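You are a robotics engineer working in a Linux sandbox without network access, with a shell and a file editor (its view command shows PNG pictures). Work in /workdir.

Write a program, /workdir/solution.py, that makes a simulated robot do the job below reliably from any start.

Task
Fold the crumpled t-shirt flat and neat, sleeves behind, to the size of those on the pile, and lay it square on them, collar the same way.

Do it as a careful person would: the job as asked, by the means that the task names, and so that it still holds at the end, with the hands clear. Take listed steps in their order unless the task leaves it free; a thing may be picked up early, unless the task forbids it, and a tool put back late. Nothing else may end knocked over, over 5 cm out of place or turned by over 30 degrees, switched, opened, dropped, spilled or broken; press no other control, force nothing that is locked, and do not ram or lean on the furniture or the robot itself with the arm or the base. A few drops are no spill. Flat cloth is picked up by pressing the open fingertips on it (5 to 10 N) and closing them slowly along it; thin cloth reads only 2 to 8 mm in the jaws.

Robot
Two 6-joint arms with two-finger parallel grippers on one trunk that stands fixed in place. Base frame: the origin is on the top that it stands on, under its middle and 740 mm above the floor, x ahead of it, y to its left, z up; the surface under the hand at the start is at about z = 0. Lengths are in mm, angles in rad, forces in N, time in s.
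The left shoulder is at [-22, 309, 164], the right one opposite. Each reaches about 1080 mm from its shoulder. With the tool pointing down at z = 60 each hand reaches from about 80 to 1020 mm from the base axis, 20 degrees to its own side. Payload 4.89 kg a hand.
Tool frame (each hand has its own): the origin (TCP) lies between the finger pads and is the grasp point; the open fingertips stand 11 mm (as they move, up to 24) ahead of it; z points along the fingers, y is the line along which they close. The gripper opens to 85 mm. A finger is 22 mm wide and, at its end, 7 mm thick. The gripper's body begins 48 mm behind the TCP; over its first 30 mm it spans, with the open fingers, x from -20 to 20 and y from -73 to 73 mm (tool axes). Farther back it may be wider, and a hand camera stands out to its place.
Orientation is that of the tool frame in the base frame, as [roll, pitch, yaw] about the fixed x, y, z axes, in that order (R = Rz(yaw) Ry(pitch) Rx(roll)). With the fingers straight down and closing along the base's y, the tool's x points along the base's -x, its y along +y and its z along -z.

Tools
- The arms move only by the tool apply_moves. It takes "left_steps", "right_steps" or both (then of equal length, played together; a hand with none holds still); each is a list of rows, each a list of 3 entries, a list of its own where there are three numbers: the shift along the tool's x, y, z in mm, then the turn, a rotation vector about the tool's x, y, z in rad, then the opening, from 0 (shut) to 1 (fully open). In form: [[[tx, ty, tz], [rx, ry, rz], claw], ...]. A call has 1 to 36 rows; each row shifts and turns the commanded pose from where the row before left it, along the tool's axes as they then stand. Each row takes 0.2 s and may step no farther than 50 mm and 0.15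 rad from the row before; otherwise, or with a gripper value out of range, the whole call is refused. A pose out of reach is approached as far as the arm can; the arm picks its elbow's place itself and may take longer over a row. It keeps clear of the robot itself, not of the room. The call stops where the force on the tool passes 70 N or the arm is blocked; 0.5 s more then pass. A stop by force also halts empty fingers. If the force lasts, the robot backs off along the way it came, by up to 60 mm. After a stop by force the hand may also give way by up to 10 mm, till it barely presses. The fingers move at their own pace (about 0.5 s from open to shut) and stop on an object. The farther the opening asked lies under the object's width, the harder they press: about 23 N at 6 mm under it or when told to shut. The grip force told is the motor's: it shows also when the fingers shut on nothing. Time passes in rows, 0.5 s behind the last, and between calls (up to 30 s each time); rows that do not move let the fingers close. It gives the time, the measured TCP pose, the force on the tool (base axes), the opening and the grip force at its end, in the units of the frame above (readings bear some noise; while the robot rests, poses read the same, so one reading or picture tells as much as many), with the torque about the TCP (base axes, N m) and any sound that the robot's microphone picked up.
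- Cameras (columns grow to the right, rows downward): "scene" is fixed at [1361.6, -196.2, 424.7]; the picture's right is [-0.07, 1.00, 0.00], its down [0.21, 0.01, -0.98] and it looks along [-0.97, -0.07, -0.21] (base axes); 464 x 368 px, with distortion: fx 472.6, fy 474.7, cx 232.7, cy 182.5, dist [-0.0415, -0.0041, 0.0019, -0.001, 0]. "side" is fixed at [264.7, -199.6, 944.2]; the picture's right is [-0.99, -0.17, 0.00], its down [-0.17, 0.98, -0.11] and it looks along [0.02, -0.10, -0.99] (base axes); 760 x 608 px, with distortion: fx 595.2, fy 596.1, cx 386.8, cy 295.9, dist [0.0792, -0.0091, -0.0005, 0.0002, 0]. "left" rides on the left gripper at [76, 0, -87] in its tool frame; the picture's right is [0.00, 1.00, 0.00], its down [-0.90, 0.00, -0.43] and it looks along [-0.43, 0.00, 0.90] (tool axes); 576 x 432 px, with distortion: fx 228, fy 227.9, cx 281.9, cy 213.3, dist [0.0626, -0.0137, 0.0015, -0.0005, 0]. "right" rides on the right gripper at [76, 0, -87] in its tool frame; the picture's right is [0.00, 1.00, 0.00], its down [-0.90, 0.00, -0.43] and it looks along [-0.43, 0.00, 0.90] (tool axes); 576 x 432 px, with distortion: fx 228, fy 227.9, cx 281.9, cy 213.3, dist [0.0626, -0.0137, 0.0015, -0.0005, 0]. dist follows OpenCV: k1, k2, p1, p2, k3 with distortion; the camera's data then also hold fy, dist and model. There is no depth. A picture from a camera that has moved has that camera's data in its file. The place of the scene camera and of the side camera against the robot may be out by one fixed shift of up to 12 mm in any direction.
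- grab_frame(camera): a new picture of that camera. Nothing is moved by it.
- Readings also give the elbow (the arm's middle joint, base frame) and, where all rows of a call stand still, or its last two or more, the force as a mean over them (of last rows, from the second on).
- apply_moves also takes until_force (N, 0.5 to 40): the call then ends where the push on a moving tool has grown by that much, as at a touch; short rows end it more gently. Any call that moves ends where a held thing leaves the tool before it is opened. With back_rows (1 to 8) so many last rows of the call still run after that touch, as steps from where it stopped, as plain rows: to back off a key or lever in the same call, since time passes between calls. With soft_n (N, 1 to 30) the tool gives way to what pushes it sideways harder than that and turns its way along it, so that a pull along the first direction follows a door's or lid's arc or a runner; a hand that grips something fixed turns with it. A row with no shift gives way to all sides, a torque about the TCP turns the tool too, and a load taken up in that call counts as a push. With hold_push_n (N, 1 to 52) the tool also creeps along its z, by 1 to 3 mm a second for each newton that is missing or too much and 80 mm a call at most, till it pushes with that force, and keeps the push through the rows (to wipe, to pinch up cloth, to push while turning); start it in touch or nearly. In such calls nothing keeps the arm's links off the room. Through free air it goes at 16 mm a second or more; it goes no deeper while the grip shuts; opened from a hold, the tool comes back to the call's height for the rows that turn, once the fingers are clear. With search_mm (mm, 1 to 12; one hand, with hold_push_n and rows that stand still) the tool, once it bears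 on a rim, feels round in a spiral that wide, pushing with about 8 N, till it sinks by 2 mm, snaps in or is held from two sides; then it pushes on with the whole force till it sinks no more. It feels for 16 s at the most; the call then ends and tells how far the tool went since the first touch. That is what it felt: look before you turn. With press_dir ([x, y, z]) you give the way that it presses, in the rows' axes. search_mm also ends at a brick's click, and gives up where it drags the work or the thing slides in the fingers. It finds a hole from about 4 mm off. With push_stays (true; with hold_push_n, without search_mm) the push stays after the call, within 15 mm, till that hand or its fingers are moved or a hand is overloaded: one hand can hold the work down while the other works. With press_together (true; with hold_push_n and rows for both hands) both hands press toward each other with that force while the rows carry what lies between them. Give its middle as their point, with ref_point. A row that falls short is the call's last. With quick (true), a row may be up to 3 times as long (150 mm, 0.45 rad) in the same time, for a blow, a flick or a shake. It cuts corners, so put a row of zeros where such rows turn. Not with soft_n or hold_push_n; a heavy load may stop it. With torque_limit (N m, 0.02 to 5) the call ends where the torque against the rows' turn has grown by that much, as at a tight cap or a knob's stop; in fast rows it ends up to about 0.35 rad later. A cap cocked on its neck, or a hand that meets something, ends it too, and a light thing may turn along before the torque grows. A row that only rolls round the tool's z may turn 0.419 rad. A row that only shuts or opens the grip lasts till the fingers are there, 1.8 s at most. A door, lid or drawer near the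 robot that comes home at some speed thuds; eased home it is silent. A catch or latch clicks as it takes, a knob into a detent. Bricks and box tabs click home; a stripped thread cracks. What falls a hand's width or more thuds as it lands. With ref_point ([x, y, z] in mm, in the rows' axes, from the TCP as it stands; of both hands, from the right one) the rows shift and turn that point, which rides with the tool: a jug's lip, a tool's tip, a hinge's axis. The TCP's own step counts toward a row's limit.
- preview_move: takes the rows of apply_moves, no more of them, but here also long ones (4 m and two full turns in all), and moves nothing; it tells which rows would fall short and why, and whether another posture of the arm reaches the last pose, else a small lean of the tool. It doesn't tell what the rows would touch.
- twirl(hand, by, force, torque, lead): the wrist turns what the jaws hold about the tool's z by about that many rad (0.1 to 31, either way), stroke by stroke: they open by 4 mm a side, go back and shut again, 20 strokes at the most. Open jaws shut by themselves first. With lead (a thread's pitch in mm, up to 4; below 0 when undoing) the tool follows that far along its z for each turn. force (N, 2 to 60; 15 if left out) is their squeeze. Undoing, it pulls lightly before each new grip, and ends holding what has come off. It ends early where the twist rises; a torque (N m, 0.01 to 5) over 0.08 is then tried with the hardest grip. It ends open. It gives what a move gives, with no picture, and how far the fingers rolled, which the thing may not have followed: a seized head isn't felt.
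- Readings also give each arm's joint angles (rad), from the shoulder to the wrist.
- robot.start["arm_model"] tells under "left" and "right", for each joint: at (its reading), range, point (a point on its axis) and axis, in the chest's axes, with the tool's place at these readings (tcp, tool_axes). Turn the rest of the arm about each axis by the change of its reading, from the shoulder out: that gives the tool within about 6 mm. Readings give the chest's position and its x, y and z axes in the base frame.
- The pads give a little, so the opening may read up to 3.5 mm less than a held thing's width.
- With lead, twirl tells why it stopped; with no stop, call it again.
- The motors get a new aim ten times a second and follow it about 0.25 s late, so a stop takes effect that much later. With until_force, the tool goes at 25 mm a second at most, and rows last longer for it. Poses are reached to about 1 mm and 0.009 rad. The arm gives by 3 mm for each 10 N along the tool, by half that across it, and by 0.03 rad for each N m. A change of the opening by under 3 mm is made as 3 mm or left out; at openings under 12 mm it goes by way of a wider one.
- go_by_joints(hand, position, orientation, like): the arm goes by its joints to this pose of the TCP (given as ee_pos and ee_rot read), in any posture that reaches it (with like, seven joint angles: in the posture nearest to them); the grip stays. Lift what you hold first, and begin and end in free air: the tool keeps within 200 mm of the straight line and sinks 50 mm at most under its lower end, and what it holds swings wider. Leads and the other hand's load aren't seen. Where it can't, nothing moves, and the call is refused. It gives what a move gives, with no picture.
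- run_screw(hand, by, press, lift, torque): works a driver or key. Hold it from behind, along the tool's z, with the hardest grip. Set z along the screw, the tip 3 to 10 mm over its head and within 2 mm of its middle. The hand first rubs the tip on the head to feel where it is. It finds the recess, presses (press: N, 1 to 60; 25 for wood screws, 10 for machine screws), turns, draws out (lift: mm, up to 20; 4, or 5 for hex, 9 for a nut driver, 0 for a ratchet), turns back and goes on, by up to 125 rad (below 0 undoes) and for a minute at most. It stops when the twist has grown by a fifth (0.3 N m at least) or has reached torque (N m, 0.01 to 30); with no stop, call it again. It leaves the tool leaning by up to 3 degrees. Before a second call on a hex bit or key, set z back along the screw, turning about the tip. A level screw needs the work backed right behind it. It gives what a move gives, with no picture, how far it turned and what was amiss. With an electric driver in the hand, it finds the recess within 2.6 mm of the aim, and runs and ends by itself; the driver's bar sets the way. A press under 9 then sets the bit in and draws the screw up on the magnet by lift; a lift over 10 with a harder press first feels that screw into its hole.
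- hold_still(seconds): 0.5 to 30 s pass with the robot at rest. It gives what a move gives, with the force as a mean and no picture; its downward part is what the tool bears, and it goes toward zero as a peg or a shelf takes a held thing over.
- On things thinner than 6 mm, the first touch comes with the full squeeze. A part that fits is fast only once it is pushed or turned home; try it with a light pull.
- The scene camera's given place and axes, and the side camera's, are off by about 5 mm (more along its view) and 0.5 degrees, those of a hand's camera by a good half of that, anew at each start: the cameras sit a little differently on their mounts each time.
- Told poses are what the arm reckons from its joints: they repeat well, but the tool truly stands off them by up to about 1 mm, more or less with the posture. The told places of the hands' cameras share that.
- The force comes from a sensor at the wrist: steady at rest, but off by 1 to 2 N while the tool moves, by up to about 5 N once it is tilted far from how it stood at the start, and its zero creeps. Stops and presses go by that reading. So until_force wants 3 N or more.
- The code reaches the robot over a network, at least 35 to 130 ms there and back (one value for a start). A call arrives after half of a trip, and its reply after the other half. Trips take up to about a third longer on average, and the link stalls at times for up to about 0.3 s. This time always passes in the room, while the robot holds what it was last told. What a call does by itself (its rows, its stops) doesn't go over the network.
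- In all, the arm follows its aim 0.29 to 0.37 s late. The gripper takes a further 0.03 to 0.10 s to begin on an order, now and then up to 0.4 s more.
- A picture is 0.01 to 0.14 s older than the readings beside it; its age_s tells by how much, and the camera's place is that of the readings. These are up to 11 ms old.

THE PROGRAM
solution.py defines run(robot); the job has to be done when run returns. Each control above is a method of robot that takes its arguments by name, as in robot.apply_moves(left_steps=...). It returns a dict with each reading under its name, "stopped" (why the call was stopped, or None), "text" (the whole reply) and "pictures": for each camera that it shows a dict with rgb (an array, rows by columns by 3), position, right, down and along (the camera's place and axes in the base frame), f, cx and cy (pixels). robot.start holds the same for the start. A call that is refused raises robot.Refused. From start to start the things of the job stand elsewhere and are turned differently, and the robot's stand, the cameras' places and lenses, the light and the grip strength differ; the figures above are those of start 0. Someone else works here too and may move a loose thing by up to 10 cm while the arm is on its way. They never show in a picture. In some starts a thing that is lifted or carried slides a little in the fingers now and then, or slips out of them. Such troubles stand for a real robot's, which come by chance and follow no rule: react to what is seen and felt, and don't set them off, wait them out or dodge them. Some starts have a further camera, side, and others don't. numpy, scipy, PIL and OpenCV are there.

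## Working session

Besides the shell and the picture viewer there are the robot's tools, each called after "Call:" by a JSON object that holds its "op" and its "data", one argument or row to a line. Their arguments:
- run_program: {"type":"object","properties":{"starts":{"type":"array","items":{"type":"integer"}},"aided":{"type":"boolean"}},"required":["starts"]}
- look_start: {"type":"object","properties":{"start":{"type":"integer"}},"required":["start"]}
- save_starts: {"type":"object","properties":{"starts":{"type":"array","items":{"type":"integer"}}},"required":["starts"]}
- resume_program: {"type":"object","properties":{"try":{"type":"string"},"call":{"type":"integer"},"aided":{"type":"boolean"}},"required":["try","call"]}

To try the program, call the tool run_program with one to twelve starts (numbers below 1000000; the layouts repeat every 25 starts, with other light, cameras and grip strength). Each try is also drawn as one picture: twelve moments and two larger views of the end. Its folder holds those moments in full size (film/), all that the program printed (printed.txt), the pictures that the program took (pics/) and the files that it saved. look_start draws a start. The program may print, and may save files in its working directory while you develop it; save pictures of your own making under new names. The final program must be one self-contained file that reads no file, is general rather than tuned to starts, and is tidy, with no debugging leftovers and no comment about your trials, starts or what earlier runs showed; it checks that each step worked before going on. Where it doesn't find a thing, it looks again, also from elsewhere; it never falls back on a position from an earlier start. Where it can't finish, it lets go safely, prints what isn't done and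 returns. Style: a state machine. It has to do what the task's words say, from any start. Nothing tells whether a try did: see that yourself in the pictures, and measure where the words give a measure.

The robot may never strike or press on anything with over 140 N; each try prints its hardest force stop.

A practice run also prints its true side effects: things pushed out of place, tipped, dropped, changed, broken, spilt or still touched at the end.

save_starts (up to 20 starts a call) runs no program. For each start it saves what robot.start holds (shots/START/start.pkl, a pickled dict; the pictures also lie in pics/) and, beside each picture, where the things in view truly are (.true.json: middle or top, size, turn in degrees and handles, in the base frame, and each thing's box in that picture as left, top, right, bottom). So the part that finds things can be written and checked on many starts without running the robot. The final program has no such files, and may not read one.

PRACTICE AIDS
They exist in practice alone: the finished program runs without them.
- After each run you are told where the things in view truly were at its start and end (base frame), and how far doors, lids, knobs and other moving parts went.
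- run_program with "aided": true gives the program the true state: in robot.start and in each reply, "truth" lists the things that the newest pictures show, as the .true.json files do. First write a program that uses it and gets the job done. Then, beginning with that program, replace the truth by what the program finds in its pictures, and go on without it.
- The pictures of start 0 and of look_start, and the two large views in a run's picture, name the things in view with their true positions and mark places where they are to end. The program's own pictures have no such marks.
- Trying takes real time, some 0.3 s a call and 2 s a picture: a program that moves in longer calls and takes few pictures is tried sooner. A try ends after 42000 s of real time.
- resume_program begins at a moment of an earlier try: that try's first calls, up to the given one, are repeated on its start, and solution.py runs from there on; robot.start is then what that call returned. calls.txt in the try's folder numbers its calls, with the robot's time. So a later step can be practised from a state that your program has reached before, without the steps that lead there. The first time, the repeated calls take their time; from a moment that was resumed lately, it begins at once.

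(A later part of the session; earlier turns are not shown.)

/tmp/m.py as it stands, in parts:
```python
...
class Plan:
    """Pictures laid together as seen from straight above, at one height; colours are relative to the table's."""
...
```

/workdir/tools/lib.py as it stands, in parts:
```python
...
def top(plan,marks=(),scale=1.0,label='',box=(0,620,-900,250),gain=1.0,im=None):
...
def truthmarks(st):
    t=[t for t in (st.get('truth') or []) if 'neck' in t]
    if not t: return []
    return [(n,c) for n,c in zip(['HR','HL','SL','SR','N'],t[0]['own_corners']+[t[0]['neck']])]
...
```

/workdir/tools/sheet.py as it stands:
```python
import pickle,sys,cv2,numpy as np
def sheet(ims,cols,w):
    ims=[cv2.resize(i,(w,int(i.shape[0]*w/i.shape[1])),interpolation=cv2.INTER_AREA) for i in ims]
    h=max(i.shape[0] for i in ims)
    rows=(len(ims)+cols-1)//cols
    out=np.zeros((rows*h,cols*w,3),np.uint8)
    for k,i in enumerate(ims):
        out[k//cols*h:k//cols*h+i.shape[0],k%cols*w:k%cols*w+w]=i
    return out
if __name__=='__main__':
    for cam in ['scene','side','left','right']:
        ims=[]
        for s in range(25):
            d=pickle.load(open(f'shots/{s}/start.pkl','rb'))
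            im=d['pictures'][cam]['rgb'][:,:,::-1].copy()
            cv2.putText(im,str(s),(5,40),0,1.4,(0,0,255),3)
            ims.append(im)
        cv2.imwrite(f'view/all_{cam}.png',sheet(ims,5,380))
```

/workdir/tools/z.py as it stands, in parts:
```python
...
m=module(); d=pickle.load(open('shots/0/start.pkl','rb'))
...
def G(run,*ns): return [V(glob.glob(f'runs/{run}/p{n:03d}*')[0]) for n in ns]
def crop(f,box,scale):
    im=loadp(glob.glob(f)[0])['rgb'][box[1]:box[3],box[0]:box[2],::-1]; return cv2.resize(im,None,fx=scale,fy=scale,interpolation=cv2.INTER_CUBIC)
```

```bash
cd /workdir; cat src/job.py
```

```text
# ---------------------------------------------------------------- the job

class GiveUp(Exception):
    """The job cannot be finished."""


class Job:
    """A state machine: each state does one step, checks it and returns the next state."""
    LOOKOUT = {"left": (300, -80, 560), "right": (330, -580, 560)}
    ASIDE = {"left": (420, 230, 420), "right": (380, -640, 330)}
    NEAR_LINE = 172.0
    SKEW = 0.14
    OPENING, PRESS, TWO_LAYERS = 0.42, 7.0, 2.55
    MOST_STEPS = 45

    def __init__(self, robot):
        self.rig = Rig(robot)
        self.left, self.right = self.rig["left"], self.rig["right"]
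        self.edge = self.pile_patch = self.pile = self.pile_top = None
        self.sight = self.lay = self.held = self.tip = self.grips = self.span = None
        self.flap_on_top = False

    def run(self, state=None):
        state = state or self.find_pile
        for _ in range(self.MOST_STEPS):
            try:
                state = state()
            except Stopped:
                state = self.recover
            if state is None:
                return
        raise GiveUp("it took too many attempts")

    # ---- looking

    def go(self, places, yaw=0.0):
        """Lifts empty hands and takes them to places, one after the other where they would meet."""
        paths = {}
        for hand, place in places.items():
            arm = self.rig[hand]
            here = arm.pose[:3]
            clear = np.r_[here[:2] + 0.3 * (np.array(place[:2]) - here[:2]), max(here[2], 200)]
            paths[hand] = [arm.at(np.r_[here[:2], max(here[2], 85)], prefer=arm.pose[4:]), arm.at(clear), arm.at(place, yaw)]
            if here[2] > 180:
                paths[hand] = paths[hand][2:]
        plans = [paths]
        for hand in paths if len(paths) == 2 else ():
            arm, first = self.rig[hand], paths[hand][:1] if len(paths[hand]) > 1 else []
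            outward = arm.at([max(arm.pose[0], 380), arm.pose[1] + 90 * arm.side, max(arm.pose[2], 260)])
            plans.append({**paths, hand: first + [outward, paths[hand][-1]]})
            plans.append({**paths, hand: (first or [arm.pose]) * 3 + paths[hand]})
        self.rig.move(self.roomiest(plans), pace=95)

    def roomiest(self, plans):
        rooms = []
        for plan in plans:
            rooms.append(self.rig.room(plan))
            if rooms[-1] > 35:
                break
        return plans[int(np.argmax(rooms))]

    def views(self, places):
        self.go(places)
        return [self.rig.picture(hand) for hand in places]

    def folded_patches(self, plan):
        """The blue patches that look like a folded shirt, the squarest first."""
        found = []
        for patch in patches(plan.blue & (plan.xy[..., 0] < self.edge + 25), 60000):
            sides = cv2.minAreaRect(rim(patch))[1]
            found.append((patch.sum() / (sides[0] * sides[1]), max(sides) / min(sides), patch))
        return [patch for fill, aspect, patch in sorted(found, key=lambda f: -f[0]) if fill > 0.86 and aspect < 1.7]

    def see_shirt(self, views, z=4.0):
        plan = Plan(views, z)
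        was = plan.xy[self.pile_patch > 0].mean(0)
        for patch in self.folded_patches(plan):
            if dist(plan.xy[patch > 0].mean(0), was) < 150 and abs(patch.sum() / self.pile_patch.sum() - 1) < 0.12:
                self.pile_patch = patch
        known = (plan.seen & (plan.xy[..., 0] < self.edge - 3) & (cv2.dilate(self.pile_patch, disc(6)) == 0)).astype(np.uint8)
        found = patches(plan.blue & known, 3000)
        return Sight(plan, found[0], known) if found else None

    def measure_pile(self):
        """Feels for the pile's height and takes its outline from above."""
        middle = Plan([]).xy[self.pile_patch > 0].mean(0)
        spot = middle + [40, -30]
        self.go({"left": [*spot, 130]})
        if self.pile_top is None:
            try:
                self.rig.move({"left": [self.left.at([*spot, 100]), self.left.at([*spot, 20])]}, pace=[48, 10], until_force=3.0)
            except Stopped:
                pass
            self.pile_top = self.left.position[2] - 11
        plan = Plan(self.views({"left": [middle[0] + 20, middle[1] - 20, 530]}), 0.4 * self.pile_top)
        found = [patch for patch in self.folded_patches(plan) if dist(plan.xy[patch > 0].mean(0), middle) < 150]
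        if not found:
            return False
        self.pile = Packet(Sight(plan, found[0], plan.seen.astype(np.uint8)))
        return True

    # ---- handling

    def pinch_pose(self, hand, place, yaw, z=30.0):
        return self.rig[hand].at([*place, z], yaw, along=direction(yaw))

    def pinch(self, poses, least=TWO_LAYERS):
        """Presses the open fingertips on the cloth and shuts them along it, again where they catch too little."""
        hands, opening = list(poses), self.OPENING
        self.rig.move({hand: [pose + [0, 0, lift, 0, 0, 0] for lift in (130, 24, 0)] for hand, pose in poses.items()},
                      pace=[95, 55, 12], opening=opening)
        for attempt in range(3):
            if attempt:
                opening += 0.1
                self.rig.move({hand: [poses[hand] + [0, 0, lift, 0, 0, 0] for lift in (14, 14, 14, -2)] for hand in hands},
                              pace=16, opening=opening)
            self.rig.fingers(hands, opening * np.minimum(np.arange(8, -1, -1) / 5, 1), hold_push_n=self.PRESS + attempt)
            hands = [hand for hand in hands if self.rig[hand].width < least]
            if not hands:
                break
        return all(self.rig[hand].holding for hand in poses)

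    def let_go(self, hands=HANDS):
        self.rig.fingers(hands, [self.OPENING])

    def carry(self, lefts, rights, pace, yaw=-QUARTER):
        self.rig.move({arm.name: [arm.at(place, yaw, along=(1, 0)) for place in places]
                       for arm, places in ((self.left, lefts), (self.right, rights))}, pace=pace)

    def tension(self):
        return float((self.right.force - self.left.force)[:2] @ unit((self.left.pose - self.right.pose)[:2])) / 2

    def stretch(self, most):
        """Draws the hands apart until the cloth between them is taut."""
        for _ in range(7):
            tension, span = self.tension(), dist(self.left.pose, self.right.pose)
            if 3.3 < tension < 11 or (tension < 11 and span > most - 5):
                return
            step = np.array([0, -18 if tension >= 11 else min(24 if tension < 2.3 else 13, (most - span) / 2), 0])
            self.carry([self.left.pose[:3] + step], [self.right.pose[:3] - step], 48)

    # ---- states

    def find_pile(self):
        for places in (self.LOOKOUT, {"left": (380, 200, 560), "right": (330, -760, 560)}):
            plan = Plan(self.views(places), 0.0)
            self.edge = plan.front_edge()
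            found = self.folded_patches(plan)
            if found:
                self.pile_patch = found[0]
                break
        else:
            raise GiveUp("the pile was not found")
        if plan.xy[self.pile_patch > 0].mean(0)[1] < 100 or self.edge > 640:
            raise GiveUp("the pile or the table's free edge lies where both hands cannot work")
        if not self.measure_pile():
            return self.find_pile
        return self.survey

    def survey(self):
        """Looks at the shirt and decides what to do with it."""
        held, self.held = self.held, None
        flap_on_top, self.flap_on_top = self.flap_on_top, False
        self.sight = self.see_shirt(self.views(self.LOOKOUT), 4.0 if held else 20.0)
        if self.sight is None:
            self.sight = self.see_shirt(self.views({"left": (200, 0, 560), "right": (250, -780, 560)}), 20.0)
        if self.sight is None:
            raise GiveUp("the shirt is not on the table")
        self.lay = Lay(self.sight, *held) if held else None
        if self.lay and self.lay.misfit < 0.5:
            if flap_on_top and self.near_side_is_folded():
                return self.fold_far_side
            self.grips = self.side_grips()
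            if self.grips:
                return self.take_side
        self.tip = self.best_tip()
        return self.draw_out

    def near_side_is_folded(self):
        lay = self.lay
        return (lay.lies_lengthwise() and not lay.face_up()
                and all(abs(lay.crease_at(v) - self.pile.width / 2) < 17 for v in (50, 400)))

    def side_poses(self, shoulder, hem):
        """The poses that pinch these two places across the line between them, if the arms can take them together."""
        line = wrap(heading(shoulder - hem) - QUARTER) - QUARTER
        if max(shoulder[0], hem[0]) > self.edge - 22 or shoulder[1] < -400 or dist(shoulder, hem) < 300 or abs(line + QUARTER) > 1.6:
            return None
        poses = {"left": self.pinch_pose("left", shoulder, line), "right": self.pinch_pose("right", hem, line)}
        if any(np.linalg.norm(pose[4:]) > 0.65 or not self.rig[hand].can_roll(pose) for hand, pose in poses.items()):
            return None
        return poses if clearance(self.left.limbs(poses["left"]), self.right.limbs(poses["right"])) > 35 else None

    def side_grips(self):
        """The best pinches on one shoulder and on the hem below it: hung from them, the shirt folds along that line."""
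        fold, pairs = self.pile.width / 2, []
        for side in (1, -1):
            tops = [(u, Outline.top(u) + 21) for u in (fold, fold - 30, 175, 205, 250, 300)]
            hems = [(u, Outline.LENGTH - 19) for u in (fold, fold - 30, 180, 216)] + [(216, v) for v in (600, 560, 520)]
            tops, hems = ([grip for grip in (self.lay.grip(np.array([side * u, v])) for u, v in points) if grip] for points in (tops, hems))
            for grip in self.lay.end_grips():
                if dist(grip.point, (side * Outline.HALF, Outline.LENGTH)) < 75:
                    hems.append(grip)
                elif side * grip.point[0] > 100 and grip.point[1] < Outline.top(grip.point[0]) + 50:
                    tops.append(grip)
            for top in tops:
                for hem in hems:
                    off = abs(abs(top.point[0]) - fold) + abs(abs(hem.point[0]) - fold) + Outline.LENGTH - hem.point[1]
                    pairs.append((top.cost + hem.cost + 0.6 * off, top, hem))
        for _, top, hem in sorted(pairs, key=lambda pair: pair[0]):
            if self.side_poses(top.place, hem.place):
                return top, hem
        return None

    def best_tip(self):
        """Where to draw the shirt out by: a corner of its hem if one shows, else what sticks out most."""
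        sight, places = self.sight, []
        if self.lay and self.lay.misfit < 0.62:
            grips = [self.lay.grip(np.array([u, Outline.LENGTH - 12])) for u in (12 - Outline.HALF, Outline.HALF - 12)]
            places = [grip.place for grip in sorted(filter(None, grips), key=lambda grip: grip.cost)]
        origin = self.lay.crease.origin if self.lay else sight.middle
        reach = self.lay.crease.local(sight.rim)[:, 1] if self.lay else np.linalg.norm(sight.rim - origin, axis=1)
        for place in places + list(sight.rim[np.argsort(-reach)][::12]):
            place, inward = sight.inward(place, 19 if self.lay else 26)
            pose = self.tip_pose("right", place, inward)
            if place[0] < self.edge - 15 and place[1] < 160 and np.linalg.norm(pose[4:]) < 0.45 and dist(place, (0, 0)) > 170:
                return pose
        raise GiveUp("the shirt lies out of reach")

    def tip_pose(self, hand, place, inward):
        pose = self.pinch_pose(hand, place, wrap(inward + 1.0, math.pi) - 1.0)
        return pose if self.rig[hand].can_roll(pose) else self.pinch_pose(hand, place, pose[3] + math.pi * -np.sign(pose[3]))

    def draw_out(self):
        """Hangs the shirt from the right hand and lays it down as a rope: its tail is the part farthest from the grip."""
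        self.go({"left": self.ASIDE["left"], "right": [*self.tip[:2], 300]}, self.tip[3] / 2)
        if not self.pinch({"right": self.tip}, 2.0):
            self.let_go()
            return self.survey
        return self.lay_rope

    def lay_rope(self):
        right = self.right
        rise = np.r_[(right.pose[:2] + [400, -80]) / 2, max(right.pose[2], 380)]
        self.rig.move({"left": [self.left.at(self.ASIDE["left"])],
                       "right": [right.at(rise), right.at([410, -70, 860], -QUARTER)]}, pace=80)
        self.rig.move({"right": [right.at([405, -130, 760]), right.at([400, -760, 130])]}, pace=60)
        return self.take_tail

    def take_tail(self):
        sight = self.see_shirt(self.views({"left": self.LOOKOUT["left"]}), 10.0)
        if sight is None:
            self.let_go()
            return self.survey
        tail = sight.rim[np.argmax(np.linalg.norm(sight.rim - self.right.pose[:2], axis=1))]
        place, inward = sight.inward(tail, 17)
        place[0] = min(place[0], self.edge - 18)
        if place[1] < -390:
            self.let_go()
            self.tip = self.tip_pose("right", place, inward)
            return self.draw_out
        if not self.pinch({"left": self.tip_pose("left", place, inward)}, 2.0):
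            self.let_go(["left"])
            self.go({"left": self.ASIDE["left"]})
            return self.lay_rope
        self.span = (min(dist(place, self.right.pose) + 70, 660), 800)
        self.grips = None
        return self.spread

    def take_side(self):
        top, hem = self.grips
        poses = self.side_poses(top.place, hem.place)
        if not self.pinch(poses):
            self.let_go()
            self.held = self.lay.crease.world(self.lay.held), self.lay.points
            return self.survey
        length, apart = dist(top.point, hem.point), dist(top.place, hem.place)
        self.span = (apart + 12, apart + 30) if abs(length - apart) < 25 else (length - 5, length + 45)
        self.flap_on_top = self.lay.sleeve_is_right_of(top.point)
        return self.spread

    def spread(self):
        """Hangs the shirt from both hands beyond the table's edge, and drags it back over the edge to lie flat."""
        span, most = self.span
        beyond = self.edge + 85
        middle = -300 if self.grips is None else -330
        rise = [np.r_[arm.pose[:2] + 0.25 * (np.array([beyond, middle + way * span / 2]) - arm.pose[:2]), 260]
                for arm, way in ((self.left, 1), (self.right, -1))]
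        self.rig.move({arm.name: [arm.at(place, 0.75 * arm.pose[3] - 0.25 * QUARTER),
                                  arm.at([beyond - 30, middle + way * span / 2, 570], -QUARTER, along=(1, 0))]
                       for arm, place, way in zip((self.left, self.right), rise, (1, -1))}, pace=75)
        if most > span:
            self.stretch(most)
        span = dist(self.left.pose, self.right.pose)
        line = direction(QUARTER + (self.SKEW if self.flap_on_top else 0))
        pile_side = self.pile.frame.origin[1] - self.pile.width / 2
        left = min(max(span - 675, -85), pile_side - 100)
        ends = [np.array([self.NEAR_LINE, -420]) + line * ((left + 420) / line[1] - back) for back in (0, span - 5)]
        paths = [[[beyond, ends[0][1] + 45 - back, 490], [beyond - 20, ends[0][1] + 45 - back, 70], [*end, 37]]
                 for end, back in zip(ends, (0, span))]
        self.carry(*paths, [70, 70, 52])
        self.let_go()
        self.held = ends, self.grips and [grip.point for grip in self.grips]
        return self.survey

    def fold_far_side(self):
        """The shirt lies on its face with the near side folded in: turns the far side and its sleeve over."""
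        lay, side, crease = self.lay, self.lay.far_side(), self.lay.crease
        for u in (285, 275, 265, 255, 245, 235):
            sleeve = lay.locate(np.array([side * u, Outline.top(u) + 26]))[0]
            if sleeve[0] < self.edge - 22:
                break
        for u in (220, 210, 200, 190):
            corner = lay.locate(np.array([side * u, Outline.LENGTH - 22]))[0]
            if corner[0] < self.edge - 22:
                break
        yaw = heading(crease.along) - math.pi
        poses = {"left": self.pinch_pose("left", sleeve, yaw), "right": self.pinch_pose("right", corner, yaw)}
        if not self.pinch(poses):
            self.let_go()
            self.held, self.flap_on_top = (crease.world(lay.held), lay.points), True
            return self.survey
        paths = {}
        for hand, pose in poses.items():
            a, b = crease.local(pose[:2])[0]
            end = 2 * self.pile.width - b + self.FOLD_SLACK
            paths[hand] = [self.rig[hand].at([*crease.world([a, end + (b - end) * (1 + math.cos(t)) / 2])[0],
                                              32 + 8 * t / math.pi + 0.42 * (b - end) * math.sin(t)],
                                             prefer=crease.across * self.FOLD_LEAN * t / math.pi)
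                           for t in np.linspace(0, math.pi, 7)[1:]]
        self.rig.move(paths, pace=30)
        self.let_go()
        return self.take_shoulders

    FOLD_SLACK, FOLD_LEAN = 22.0, 0.45
    GRIP_IN, GRIP_DOWN = 15.0, 14.0

    def take_shoulders(self):
        """Checks the long strip that the shirt now is, and pinches its two shoulders."""
        self.sight = self.see_shirt(self.views(self.LOOKOUT), 8.0)
        self.strip = strip = Packet(self.sight, collar=self.lay.crease.along)
        if not self.strip_is_neat():
            self.held = self.lay.crease.world(self.lay.held), self.lay.points
            return self.survey
        self.measure_pile()
        self.go(self.LOOKOUT)
        u = strip.width / 2 - self.GRIP_IN
        self.half_span = u
        self.shoulder = (u, Outline.top(strip.width / 2) + self.GRIP_DOWN)
        yaw = heading(strip.frame.along) + QUARTER
        if not self.pinch({hand: self.pinch_pose(hand, strip.frame.world([self.shoulder[1], way * u])[0], yaw + roll)
                           for hand, way, roll in (("left", 1, 0), ("right", -1, math.pi))}):
            self.let_go()
            return self.take_shoulders
        return self.stack

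    def strip_is_neat(self):
        strip = self.strip
        return abs(strip.width - self.pile.width) < 20 and strip.bulge < 20 and abs(strip.length - Outline.LENGTH) < 35

    def pair(self, middle, z, along, lean=(0.0, 0.0)):
        """Poses for both hands at the ends of the held edge, which lies square to a heading."""
        frame = Frame(middle, direction(along))
        return [arm.at([*frame.world([0, -way * self.half_span])[0], z], along - way * QUARTER, prefer=lean)
                for arm, way in ((self.left, 1), (self.right, -1))]

    def over_pile(self, a, height, lean=(0.0, 0.0)):
        """The pair of poses so far from the pile's collar end and so high over its top."""
        frame = self.pile.frame
        return self.pair(frame.world([a, 0])[0], self.pile_top + height, heading(frame.along), lean)

    def sweep(self, pairs, pace):
        self.rig.move(dict(zip(HANDS, zip(*pairs))), pace=pace)

    def stack(self):
        """Lifts the strip, sets its hem on the pile and lays the rest back over it, collar last."""
        length, along = self.pile.length, heading(self.pile.frame.along)
        start, turn = (self.left.pose[:2] + self.right.pose[:2]) / 2, self.left.pose[3] + QUARTER
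        hang = Outline.LENGTH - self.shoulder[1] + 35
        tuck = Outline.LENGTH - length - 20
        hem = length - tuck
        first = self.pair(start + [40, 0], 150, turn)
        self.half_span += 4
        self.sweep([first, self.pair(start + [90, 20], 380, turn - 0.15),
                    self.pair([370, 70], self.pile_top + hang + 30, (turn + along) / 2), self.over_pile(hem, hang + 30)], [45, 60, 50, 30])
        self.hanging()
        self.sweep([self.over_pile(hem + 5, hang - 10), self.over_pile(hem + 50, hang - 45), self.over_pile(length + 45, hang - tuck - 25)], [20, 20, 30])
        self.hanging()
        radius = length - self.shoulder[1] - 4
        arc = [(t, radius * (1 - 0.08 * math.sin(2 * t))) for t in np.linspace(0, QUARTER, 7)[1:]]
        self.sweep([self.over_pile(length - r * math.sin(t), 38 + r * math.cos(t), (0, 0.2 * t / QUARTER)) for t, r in arc], 35)
        self.let_go()
        return self.inspect

    def restack(self):
        """Hangs the folded shirt from its fold, so that collar and hem fall straight, and lays it down again."""
        length = self.pile.length
        self.half_span = self.pile.width / 2 - 22
        lean = np.array([-0.35, 0.0])
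        self.sweep([self.over_pile(length - 40, 260, lean)], 70)
        if not self.pinch(dict(zip(HANDS, self.over_pile(self.fold_at - 14, 40, lean)))):
            self.let_go()
            return self.inspect
        hang, lean = length + 5, np.array([-0.8, 0.22])
        self.half_span += 3
        self.sweep([self.over_pile(length - 60, 110, 0.7 * lean), self.over_pile(30, hang + 30, lean), self.over_pile(0, hang + 45, lean)], [25, 40, 20])
        self.hanging()
        self.sweep([self.over_pile(0, hang + 25, lean), self.over_pile(45, hang - 5, lean), self.over_pile(length / 2 + 20, hang / 2 + 45, lean)], [20, 15, 25])
        self.hanging()
        self.sweep([self.over_pile(length - 50, 100, lean), self.over_pile(length - 4, 34, lean)], [25, 20])
        self.let_go()
        self.sweep([self.over_pile(length + 45, 70, lean)], 25)
        return self.inspect

    def hanging(self):
        pass

    def inspect(self):
        middle = self.pile.frame.world([self.pile.length / 2, 0])[0]
        self.go({"left": [middle[0] + 20, middle[1] - 20, 530], "right": [470, -150, 330]}, None)
        self.rig.picture("left")
        return None

    def recover(self):
        """After a slip or a stop: whatever is still held goes back on the table."""
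        self.held, self.flap_on_top = None, False
        holders = [arm for arm in (self.left, self.right) if arm.holding]
        if len(holders) == 2:
            self.let_go(["left"])
        elif len(holders) == 0:
            self.let_go()
            return self.survey
        else:
            self.let_go([hand for hand in HANDS if not self.rig[hand].holding])
        if self.right.holding:
            self.go({"left": self.ASIDE["left"]})
            return self.lay_rope
        self.go({"right": self.ASIDE["right"]})
        left = self.left
        self.rig.move({"left": [left.at([*left.pose[:2], max(left.pose[2], 420)]), left.at([400, -20, 780]), left.at([380, -330, 130])]}, pace=60)
        self.let_go()
        return self.survey
```

```bash
cd /workdir; cat src/dev.py src/e8.py src/e5.py src/e7.py
```

```text
import pickle, time
class Enough(Exception): pass
class DevRobot:
    def __init__(s,robot):
        s.limit=1e9; s.r=robot; s.start=dict(robot.start); s.start.setdefault('chest position',[0,0,164]); s.start.setdefault('arm_model',{h:{'point':[[60,y,0]]} for h,y in zip(HANDS,(420,-420))}); s.Refused=robot.Refused; s.t0=time.time(); s.f=open('log.txt','w'); s.n=0; s.last=dict(robot.start); s.tag=''; s.calls=0
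    def log(s,*a): print(*a,file=s.f,flush=True)
    def shirt(s):
        t=[t for t in (s.last.get('truth') or []) if 'neck' in t]
        return t[0] if t else None
    def apply_moves(s,**kw):
        if s.last.get('time',0)>s.limit: raise Enough()
        rep=s.r.apply_moves(**kw); s.calls+=1
        s.last.update({k:v for k,v in rep.items() if k!='truth'})
        n=max(len(v) for k,v in kw.items() if k.endswith('steps'))
        f=lambda v:'['+' '.join('%.0f'%x for x in v)+']'
        g=lambda v:'['+' '.join('%.1f'%x for x in v)+']'
        s.log(f"#{s.calls} [{time.time()-s.t0:5.0f}] t={rep['time']} {s.tag} n={n} {'push' if 'hold_push_n' in kw else ''}",*[f"{h[0].upper()}{f(rep[h+'_ee_pos'])} w{rep[h+'_width']} F{g(rep[h+'_contact_force'])}" for h in HANDS], 'STOP '+rep['stopped'][:90] if rep['stopped'] else '')
        known=('time','left_','right_','chest','left joints','right joints','stops so far','stopped in','hardest press')
        extra=[l for l in rep['text'].split('\n') if l and not l.startswith(known)]
        if extra: s.log('     text:',' | '.join(extra)[:500])
        return rep
    def grab_frame(s,camera):
        rep=s.r.grab_frame(camera=camera); s.calls+=1
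        if rep.get('truth'): s.last['truth']=rep['truth']
        s.n+=1
        p=dict(rep['pictures'][camera]); p['state']={k:v for k,v in s.last.items() if k not in('pictures','text')}; p['camera']=camera
        p['png']=cv2.imencode('.png',np.asarray(p.pop('rgb')))[1]
        pickle.dump(p,open(f'p{s.n:03d}_{s.tag}_{camera}.pkl','wb'))
        t=s.shirt()
        s.log(f"#{s.calls} pic {s.n} {camera} {s.tag}",([[round(x) for x in c] for c in t['own_corners']+[t['neck']]],t['lies_open']) if t and rep.get('truth') else '')
        return rep
    def __getattr__(s,name):
        def call(**kw):
            s.calls+=1
            return getattr(s.r,name)(**kw)
        return call

def dev_top(plan,marks=(),label='',box=(0,620,-900,480),scale=1.0):
    im=np.clip(plan.colour*[215,208,190],0,255).astype('u1')
    i0,i1=[int((x-plan.LOW[0])/2) for x in box[:2]]; j0,j1=[int((y-plan.LOW[1])/2) for y in box[2:]]
    im=im[i0:i1,j0:j1][::-1,::-1,::-1].copy()
    def px(p): return (int(((box[3]-p[1])/2-0.5)*scale),int(((box[1]-p[0])/2-0.5)*scale))
    for x in range(-300,1000,100):
        for y in range(-1100,800,100): cv2.circle(im,px((x,y)),1,(0,0,255),-1)
    for m in marks:
        if isinstance(m[0],str):
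            cv2.circle(im,px(m[1]),3,m[2],1); cv2.putText(im,m[0],(px(m[1])[0]+4,px(m[1])[1]-3),0,0.4,m[2],1)
        else: cv2.polylines(im,[np.array([px(q) for q in m[0]])],True,m[1],1)
    cv2.putText(im,label,(4,14),0,0.45,(255,0,255),1)
    return im

STATES=('find_pile','survey','draw_out','lay_rope','take_tail','take_side','spread','fold_far_side','take_shoulders','stack','inspect','recover','tuck_in','restack','adjust')
def instrument(job,r,limit=1e9):
    count=[0]
    def wrapped(name,f):
        def g():
            r.tag=name
            if r.last.get('time',0)>limit and name in('draw_out','take_side'): raise Enough()
            r.log('--',name,'at call',r.calls); sight=job.sight
            nxt=f()
            if name in('survey','take_shoulders','take_tail','inspect') and job.sight is not None and job.sight is not sight:
                count[0]+=1; mk=[]; lab=f"{count[0]} t={r.last.get('time')} {name}>{getattr(nxt,'tag',None)}"
                t=r.shirt()
                if t: mk+=[(n,c,(0,255,255)) for n,c in zip(['HR','HL','SL','SR','N'],t['own_corners']+[t['neck']])]
                lay=job.lay
                if name=='survey' and lay:
                    O=FLAT.corners; O=np.concatenate([np.linspace(a,b,20) for a,b in zip(O,np.roll(O,-1,0))])
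                    mk.append(([lay.place(p) for p in O],(0,255,0)))
                    lab+=f' mis {lay.misfit:.2f} lw {lay.lies_lengthwise()} up {lay.face_up()} cr {lay.crease_at(50):.0f} {lay.crease_at(640):.0f}'
                    r.log('   halves',lay.halves.round(2).tolist())
                if getattr(nxt,'tag','')=='take_side': mk+=[(f'{q.point[0]:.0f},{q.point[1]:.0f}',q.place,(255,255,255)) for q in job.grips]
                if getattr(nxt,'tag','')=='draw_out': mk.append(('tip',job.tip,(255,255,255)))
                if name=='take_shoulders':
                    s=job.strip; lab+=f' w {s.width:.0f} l {s.length:.0f} bulge {s.bulge:.0f} mis {s.misfit:.1f}'
                    mk.append((s.frame.world(Outline(s.width,s.length).corners[:,::-1]),(0,255,0)))
                if job.pile: mk.append((job.pile.frame.world(Outline(job.pile.width,job.pile.length).corners[:,::-1]),(0,128,255)))
                r.log('  ',lab); cv2.imwrite(f'v{count[0]:02d}.jpg',dev_top(job.sight.plan,mk,lab))
            if name in('find_pile','take_shoulders') and job.pile:
                p=job.pile; r.log('   pile',p.frame.world([p.length/2,0]).round(),round(math.degrees(heading(p.frame.along)),1),round(p.width),round(p.length),'top',job.pile_top,'edge',job.edge)
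            return nxt
        g.tag=name
        return g
    for name in STATES:
        if hasattr(job,name): setattr(job,name,wrapped(name,getattr(job,name)))
LAY={(309,-197):0,(304,-154):1,(289,-202):2,(281,-151):3,(270,-202):4,(284,-181):5,(298,-200):6,(241,-172):7,(286,-156):8,(326,-277):9,(274,-186):10,(296,-235):11,(338,-174):12,(284,-185):13,(244,-181):14,(261,-191):15,(275,-183):16,(286,-202):17,(322,-139):18,(305,-229):19,(340,-270):20,(293,-207):21,(346,-225):22,(314,-205):23,(260,-186):24}
def layout(r):
    c=r.shirt()['centre']; return LAY[min(LAY,key=lambda k:dist(k,c))]

def dev_setup(job,y=292):
    job.edge=550.; job.pile_top=38.
    p=Packet.__new__(Packet); p.frame=Frame((163,y),(1,0)); p.width,p.length=279.,363.; job.pile=p
    plan=Plan([]); job.pile_patch=cv2.fillPoly(np.zeros(plan.seen.shape,np.uint8),[plan.pixels(p.frame.world(Outline(310,410).corners[:,::-1]-[20,0]))],1)

def run(robot):
    r=DevRobot(robot); r.log(time.ctime()); r.limit=175
    job=Job(r); dev_setup(job); rig=job.rig
    for a in rig.arm.values(): a.opening=0.42
    job.lay=type('L',(),{'crease':Frame((0,0),(0,1))})
    go=job.go
    def go1(places,*a,**k):
        if places is not job.LOOKOUT: go(places,*a,**k)
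    job.go=go1
    job.strip_is_neat=lambda: True
    job.measure_pile=lambda: True
    def hanging():
        for c in ('right','left','scene'): r.grab_frame(camera=c)
    job.hanging=hanging
    inspect=job.inspect; todo=['restack']
    def inspect2():
        job.go({'left':[365,272,530],'right':[470,-150,330]},None)
        v=rig.picture('left'); r.grab_frame(camera='scene')
        plan=Plan([v],50.); xs=plan.xy[(plan.blue>0)&(np.abs(plan.xy[...,1]-292)<110)&(plan.xy[...,0]<600)][:,0]
        job.fold_at=np.percentile(xs,99)-163; r.log('fold at',job.fold_at)
        return getattr(job,todo.pop()) if todo else None
    job.inspect=inspect2
    let_go=job.let_go
    def let_go2(*a):
        if r.tag in('restack','stack'): hanging()
        let_go(*a)
    job.let_go=let_go2
    job.recover=lambda: None
    instrument(job,r,limit=62)
    try: job.run(job.take_shoulders)
    except (Enough,GiveUp) as e: r.log('END',repr(e))
    except Exception:
        import traceback; r.log(traceback.format_exc()); print('crash')
    r.log(time.ctime())

def run(robot):
    r=DevRobot(robot); L=layout(r); r.log('layout',L,time.ctime())
    job=Job(r)
    job.END_LEAN=[(0,0),(-0.2,-0.7)][L//2%2]
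    job.strip_is_neat=lambda: True
    def hanging():
        for c in ('right','left','side','scene'): r.grab_frame(camera=c)
    job.hanging=hanging
    inspect=job.inspect
    def inspect2():
        inspect(); r.grab_frame(camera='side'); r.grab_frame(camera='scene')
    job.inspect=inspect2
    if L<9:
        first=job.best_tip
        def tip():
            job.best_tip=first
            c=r.shirt()['own_corners'][L%2]
            return job.pinch_pose('right',np.array(c[:2]),0.0)
        job.best_tip=tip
    instrument(job,r,limit=105)
    try: job.run()
    except (Enough,GiveUp) as e: r.log('END',repr(e))
    except Exception:
        import traceback; r.log(traceback.format_exc()); print('crash')
    r.log(time.ctime())

def run(robot):
    r=DevRobot(robot); r.log(time.ctime()); r.limit=150
    job=Job(r); dev_setup(job); rig=job.rig
    for a in rig.arm.values(): a.opening=0.42
    job.held=np.array([[172.,-18],[172.,-669]]),None
    go=job.go
    def go1(*a,**k): job.go=go
    job.go=go1
    job.strip_is_neat=lambda: True
    job.measure_pile=lambda: True
    def hanging():
        for c in ('right','left','scene'): r.grab_frame(camera=c)
    job.hanging=hanging
    inspect=job.inspect
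    def inspect2():
        inspect(); r.grab_frame(camera='scene')
    job.inspect=inspect2
    let_go=job.let_go
    def let_go2(*a):
        if r.tag in('fold_far_side','stack'): hanging()
        let_go(*a)
    job.let_go=let_go2
    instrument(job,r,limit=62)
    try: job.run(job.survey)
    except (Enough,GiveUp) as e: r.log('END',repr(e))
    except Exception:
        import traceback; r.log(traceback.format_exc()); print('crash')
    r.log(time.ctime())
```

Call:
{"op": "resume_program", "data": {
  "try": "012_start12",
  "call": 43,
  "aided": true
}}

```text
start 12: the program ran to its end; ended at 157 s after 34 calls; force stops 0; side effects: none; picture: runs/013_start12/film.png
truly, at the start (base frame, mm): blue work t-shirt middle [338.0, -174.0, 16.0], its own corners (two of the hem, then the upper outer ends) [[384.0, -154.0, 36.0], [284.0, -84.0, 38.0], [278.0, -179.0, 35.0], [417.0, -192.0, 43.0]], the middle of its top edge [256.0, -280.0, 35.0], 30% lying open
truly, at the end (base frame, mm): blue work t-shirt middle [340.0, 317.0, 51.0], its own corners (two of the hem, then the upper outer ends) [[215.0, 278.0, 41.0], [226.0, 446.0, 3.0], [311.0, 399.0, 46.0], [244.0, 259.0, 58.0]], the middle of its top edge [172.0, 338.0, 40.0], 29% lying open
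```

```bash
cd /workdir; cat runs/013_start12/log.txt; ls runs/013_start12; cat tools/z.py tools/t14.py
```

```text
Tue Dec 29 04:15:36 2026
-- take_shoulders at call 0
#1 pic 1 left take_shoulders ([[360, -658, 17], [230, -645, 1], [333, -152, 5], [343, -94, 15], [242, -21, 2]], 0.53)
#2 pic 2 right take_shoulders ([[360, -658, 17], [230, -645, 1], [333, -152, 5], [343, -94, 15], [242, -21, 2]], 0.53)
#3 [   26] t=98.1 take_shoulders n=17  L[132 -62 31] w35.6 F[0.2 -0.2 0.2] R[378 -41 32] w36.1 F[-0.7 0.1 -0.3] 
#4 [  258] t=105.8 take_shoulders n=9 push L[132 -63 28] w5.9 F[1.1 -0.8 6.9] R[379 -42 28] w5.9 F[-0.9 -0.1 7.4] 
   1 t=105.8 take_shoulders>stack w 278 l 664 bulge 13 mis 4.3
   pile [[344. 292.]] 0.0 279 363 top 38.0 edge 550.0
-- stack at call 4
#5 [  421] t=111.7 stack n=25  L[248 419 710] w3.3 F[0.2 -0.9 -1.0] R[245 161 708] w4.8 F[-0.6 -1.3 0.7] 
#6 pic 3 right stack ([[201, 273, 79], [203, 466, 43], [171, 387, 489], [211, 160, 557], [273, 309, 666]], 0.08)
#7 pic 4 left stack ([[201, 271, 79], [208, 471, 44], [174, 382, 489], [218, 160, 556], [273, 309, 665]], 0.08)
#8 pic 5 scene stack ([[204, 268, 78], [210, 467, 43], [183, 375, 488], [214, 161, 557], [273, 309, 666]], 0.08)
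#9 [  551] t=116.5 stack n=19  L[571 420 377] w3.3 F[-0.3 -0.4 -0.3] R[568 162 378] w4.4 F[-0.7 0.1 -0.3] 
#10 pic 6 right stack ([[209, 266, 47], [208, 439, 14], [495, 366, 161], [499, 168, 222], [595, 306, 338]], 0.34)
#11 pic 7 left stack ([[209, 266, 47], [208, 439, 14], [493, 367, 162], [501, 166, 222], [595, 306, 338]], 0.34)
#12 pic 8 scene stack ([[209, 266, 47], [208, 439, 14], [497, 368, 160], [499, 167, 222], [595, 306, 338]], 0.34)
#13 [  701] t=121.3 stack n=19  L[220 420 75] w3.3 F[0.2 -1.3 4.6] R[218 164 75] w5.3 F[-0.6 0.1 4.4] 
#14 pic 9 right stack ([[206, 270, 41], [209, 438, 13], [296, 391, 48], [235, 250, 54], [235, 319, 71]], 0.26)
#15 pic 10 left stack ([[206, 270, 41], [209, 438, 13], [296, 391, 48], [235, 250, 54], [235, 319, 71]], 0.26)
#16 pic 11 scene stack ([[206, 270, 41], [209, 438, 13], [296, 391, 48], [235, 250, 54], [235, 319, 71]], 0.26)
#17 [  782] t=123.4 stack n=1  L[219 420 75] w36.1 F[-1.5 0.3 2.8] R[218 164 75] w36.1 F[-0.2 0.6 1.0] 
-- inspect at call 17
#18 [  846] t=125.5 inspect n=7  L[363 271 528] w35.2 F[0.0 0.2 -0.3] R[468 -152 328] w36.1 F[0.3 0.7 0.0] 
#19 pic 12 left inspect ([[206, 270, 41], [214, 438, 8], [298, 390, 47], [236, 251, 57], [193, 318, 67]], 0.28)
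#20 pic 13 scene inspect ([[206, 270, 41], [214, 438, 8], [298, 390, 47], [236, 251, 57], [193, 318, 67]], 0.28)
fold at 355.0
-- restack at call 20
#21 [  926] t=128.4 restack n=5  L[485 409 297] w35.2 F[-0.8 0.7 0.2] R[484 173 297] w36.1 F[-1.2 1.9 -1.3] 
#22 [  989] t=131.0 restack n=5  L[504 410 76] w35.2 F[-0.2 0.5 0.2] R[503 175 76] w36.1 F[-1.3 2.2 -0.4] 
#23 [ 1147] t=136.0 restack n=9 push L[498 410 62] w0.9 F[2.0 0.6 5.9] R[497 174 60] w0.0 F[2.1 2.6 6.5] 
#24 [ 1202] t=137.9 restack n=6  L[503 410 74] w44.4 F[0.0 0.4 0.5] R[503 174 73] w44.0 F[-0.8 1.7 -0.6] 
#25 [ 1476] t=145.8 restack n=9 push L[498 410 64] w2.9 F[-0.3 0.0 8.1] R[498 175 61] w1.1 F[1.4 1.5 8.2] 
#26 [ 1536] t=147.6 restack n=5  L[499 410 64] w2.9 F[-1.1 -0.1 11.5] R[503 175 72] w53.2 F[-0.8 0.8 -1.1] 
#27 [ 1660] t=151.1 restack n=9 push L[498 410 63] w2.4 F[-0.4 1.7 8.3] R[499 174 60] w0.0 F[-0.3 0.0 5.8] 
#28 pic 14 right restack ([[208, 285, 39], [224, 453, 4], [309, 403, 44], [237, 265, 56], [168, 347, 39]], 0.29)
#29 pic 15 left restack ([[208, 285, 39], [224, 453, 4], [309, 403, 44], [237, 265, 56], [168, 347, 39]], 0.29)
#30 pic 16 scene restack ([[208, 285, 39], [224, 453, 4], [309, 403, 44], [237, 265, 56], [168, 347, 39]], 0.29)
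#31 [ 1761] t=153.7 restack n=1  L[499 410 65] w35.6 F[0.3 0.6 3.3] R[499 175 62] w36.7 F[0.1 2.8 4.0] 
-- inspect at call 31
#32 [ 1809] t=156.8 inspect n=7  L[365 271 526] w35.6 F[-0.7 -0.2 -0.1] R[468 -150 327] w36.1 F[-0.1 1.1 -0.5] 
#33 pic 17 left inspect ([[215, 278, 41], [226, 446, 3], [311, 399, 46], [244, 259, 58], [172, 338, 40]], 0.29)
#34 pic 18 scene inspect ([[215, 278, 41], [226, 446, 3], [311, 399, 46], [244, 259, 58], [172, 338, 40]], 0.29)
fold at 363.0
Tue Dec 29 04:45:47 2026
calls.txt
film
film.png
log.txt
p001_take_shoulders_left.pkl
p002_take_shoulders_right.pkl
p003_stack_right.pkl
p004_stack_left.pkl
p005_stack_scene.pkl
p006_stack_right.pkl
p007_stack_left.pkl
p008_stack_scene.pkl
p009_stack_right.pkl
p010_stack_left.pkl
p011_stack_scene.pkl
p012_inspect_left.pkl
p013_inspect_scene.pkl
p014_restack_right.pkl
p015_restack_left.pkl
p016_restack_scene.pkl
p017_inspect_left.pkl
p018_inspect_scene.pkl
pics
printed.txt
solution.py
v01.jpg
import sys; sys.path.insert(0,'tools')
from lib import *
m=module(); d=pickle.load(open('shots/0/start.pkl','rb'))
def V(f):
    p=loadp(f); st={**d,**p['state']}; v=m.View(p,p['camera'],{h:m.Arm(h,st) for h in m.HANDS}); v.state=st; return v
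def G(run,*ns): return [V(glob.glob(f'runs/{run}/p{n:03d}*')[0]) for n in ns]
def crop(f,box,scale):
    im=loadp(glob.glob(f)[0])['rgb'][box[1]:box[3],box[0]:box[2],::-1]; return cv2.resize(im,None,fx=scale,fy=scale,interpolation=cv2.INTER_CUBIC)
from z import *
r='012_start12'
v=G(r,19); a=top(m.Plan(v,55),truthmarks(v[0].state),2.6,box=(110,580,80,500))
v=G(r,8,9); b=top(m.Plan(v,6),truthmarks(v[0].state),2.2,box=(60,520,-740,40))
ims=[a,b]+[crop(f'runs/{r}/p{n:03d}*',(0,0,576,432),1.1) for n in (10,11,13,14,16,17)]
cv2.imwrite('view/a.png',sheet(ims,3,620))
```

View /workdir/runs/013_start12/film.png

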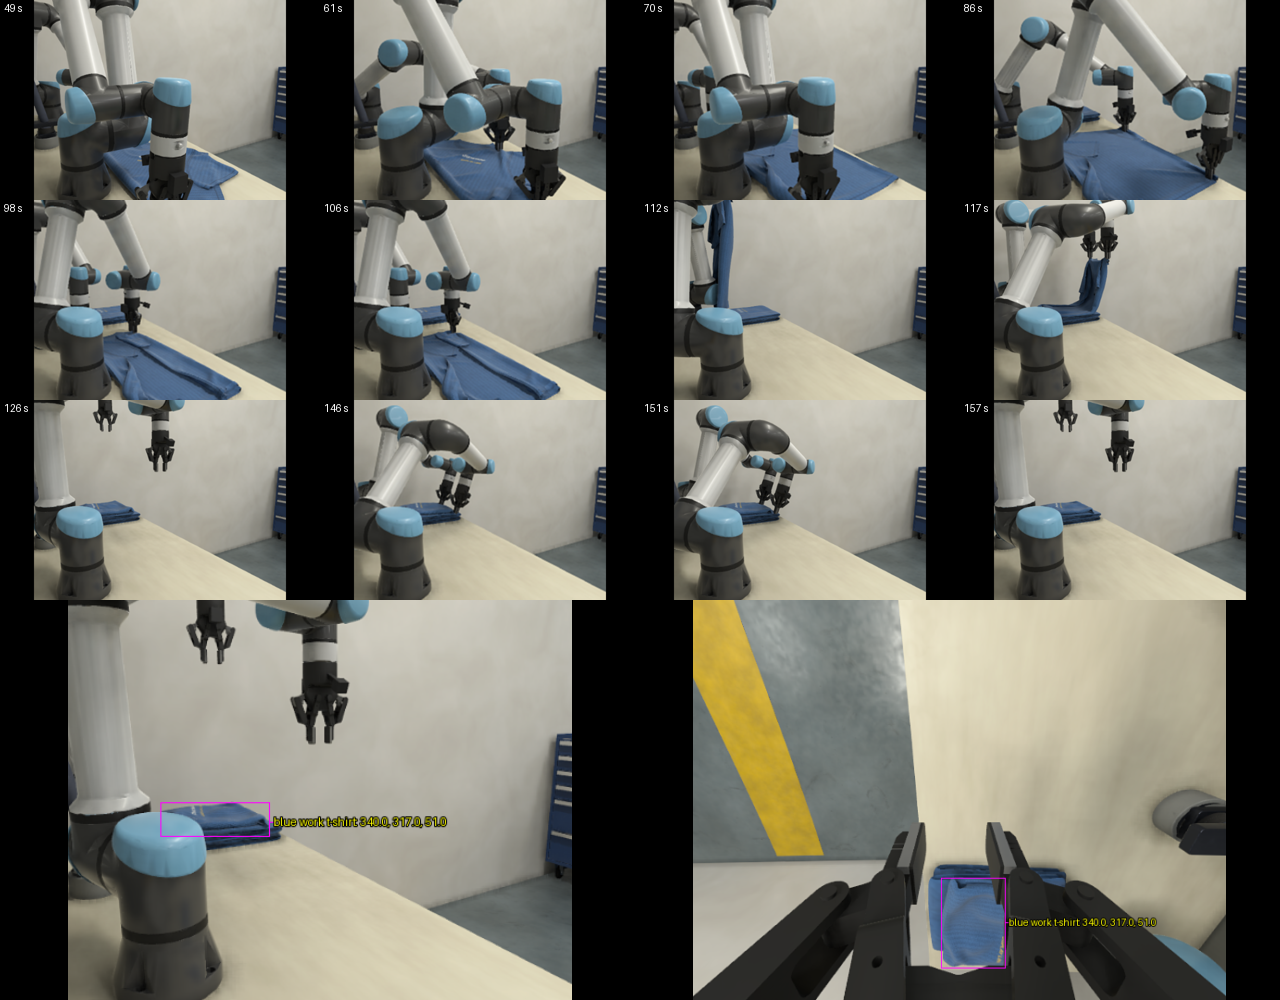

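```bash
cd /workdir; cat tools/lib.py; cat > tools/t15.py <<'E'
from z import *
r='013_start12'
v=G(r,12); a=top(m.Plan(v,55),truthmarks(v[0].state),2.6,box=(110,580,80,500))
v=G(r,17); b=top(m.Plan(v,55),truthmarks(v[0].state),2.6,box=(110,580,80,500))
ims=[a,b]+[crop(f'runs/{r}/p{n:03d}*',(0,0,576,432),1.1) for n in (3,4,6,7,9,10,12)]
cv2.imwrite('view/a.png',sheet(ims,3,620))
E
python3 tools/t15.py
```

```text
import sys,pickle,glob,cv2,re,types,time,numpy as np
sys.path.insert(0,'/workdir/tools')
from sheet import sheet
def module(parts=('core','see','job')):
    m=types.ModuleType('m'); exec(compile(''.join(open(f'/workdir/src/{p}.py').read() for p in parts),'/tmp/m.py','exec'),m.__dict__)
    open('/tmp/m.py','w').write(''.join(open(f'/workdir/src/{p}.py').read() for p in parts)); return m
def loadp(f):
    p=pickle.load(open(f,'rb'))
    if 'png' in p: p['rgb']=cv2.imdecode(p['png'],1)
    return p
def loadview(f,mod):
    p=loadp(f); st=p['state']
    arms={h:mod.Arm(h,st) for h in mod.HANDS}
    v=mod.View(p,p['camera'],arms); v.state=st; v.arms=arms
    return v
def top(plan,marks=(),scale=1.0,label='',box=(0,620,-900,250),gain=1.0,im=None):
    im=np.clip(plan.colour*[215,208,190]*gain,0,255).astype('u1') if im is None else im
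    i0,i1=[int((x-plan.LOW[0])/2) for x in box[:2]]; j0,j1=[int((y-plan.LOW[1])/2) for y in box[2:]]
    im=im[i0:i1,j0:j1][::-1,::-1,::-1].copy()
    im=cv2.resize(im,None,fx=scale,fy=scale,interpolation=cv2.INTER_AREA if scale<1 else cv2.INTER_CUBIC)
    def px(p): return (int(((box[3]-p[1])/2-0.5)*scale),int(((box[1]-p[0])/2-0.5)*scale))
    for x in range(-300,1000,100):
        for y in range(-1100,800,100): cv2.circle(im,px((x,y)),1,(0,0,255),-1)
        cv2.putText(im,str(x),(2,px((x,0))[1]+3),0,0.33,(0,200,255),1)
    for y in range(-1100,800,100): cv2.putText(im,str(y),(px((0,y))[0]-12,im.shape[0]-3),0,0.33,(0,200,255),1)
    for m in marks:
        if isinstance(m[0],str):
            c=m[2] if len(m)>2 else (0,255,255)
            cv2.circle(im,px(m[1]),3,c,1); cv2.putText(im,m[0],(px(m[1])[0]+4,px(m[1])[1]-3),0,0.4,c,1)
        else:
            cv2.polylines(im,[np.array([px(q) for q in m[0]])],True,m[1],1)
    cv2.putText(im,label,(30,14),0,0.5,(255,0,255),1)
    return im
def truthmarks(st):
    t=[t for t in (st.get('truth') or []) if 'neck' in t]
    if not t: return []
    return [(n,c) for n,c in zip(['HR','HL','SL','SR','N'],t[0]['own_corners']+[t[0]['neck']])]
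def laymarks(m,lay):
    O=m.FLAT.corners; O=np.concatenate([np.linspace(a,b,20) for a,b in zip(O,np.roll(O,-1,0))])
    return [([lay.place(p) for p in O],(0,255,0))]
```

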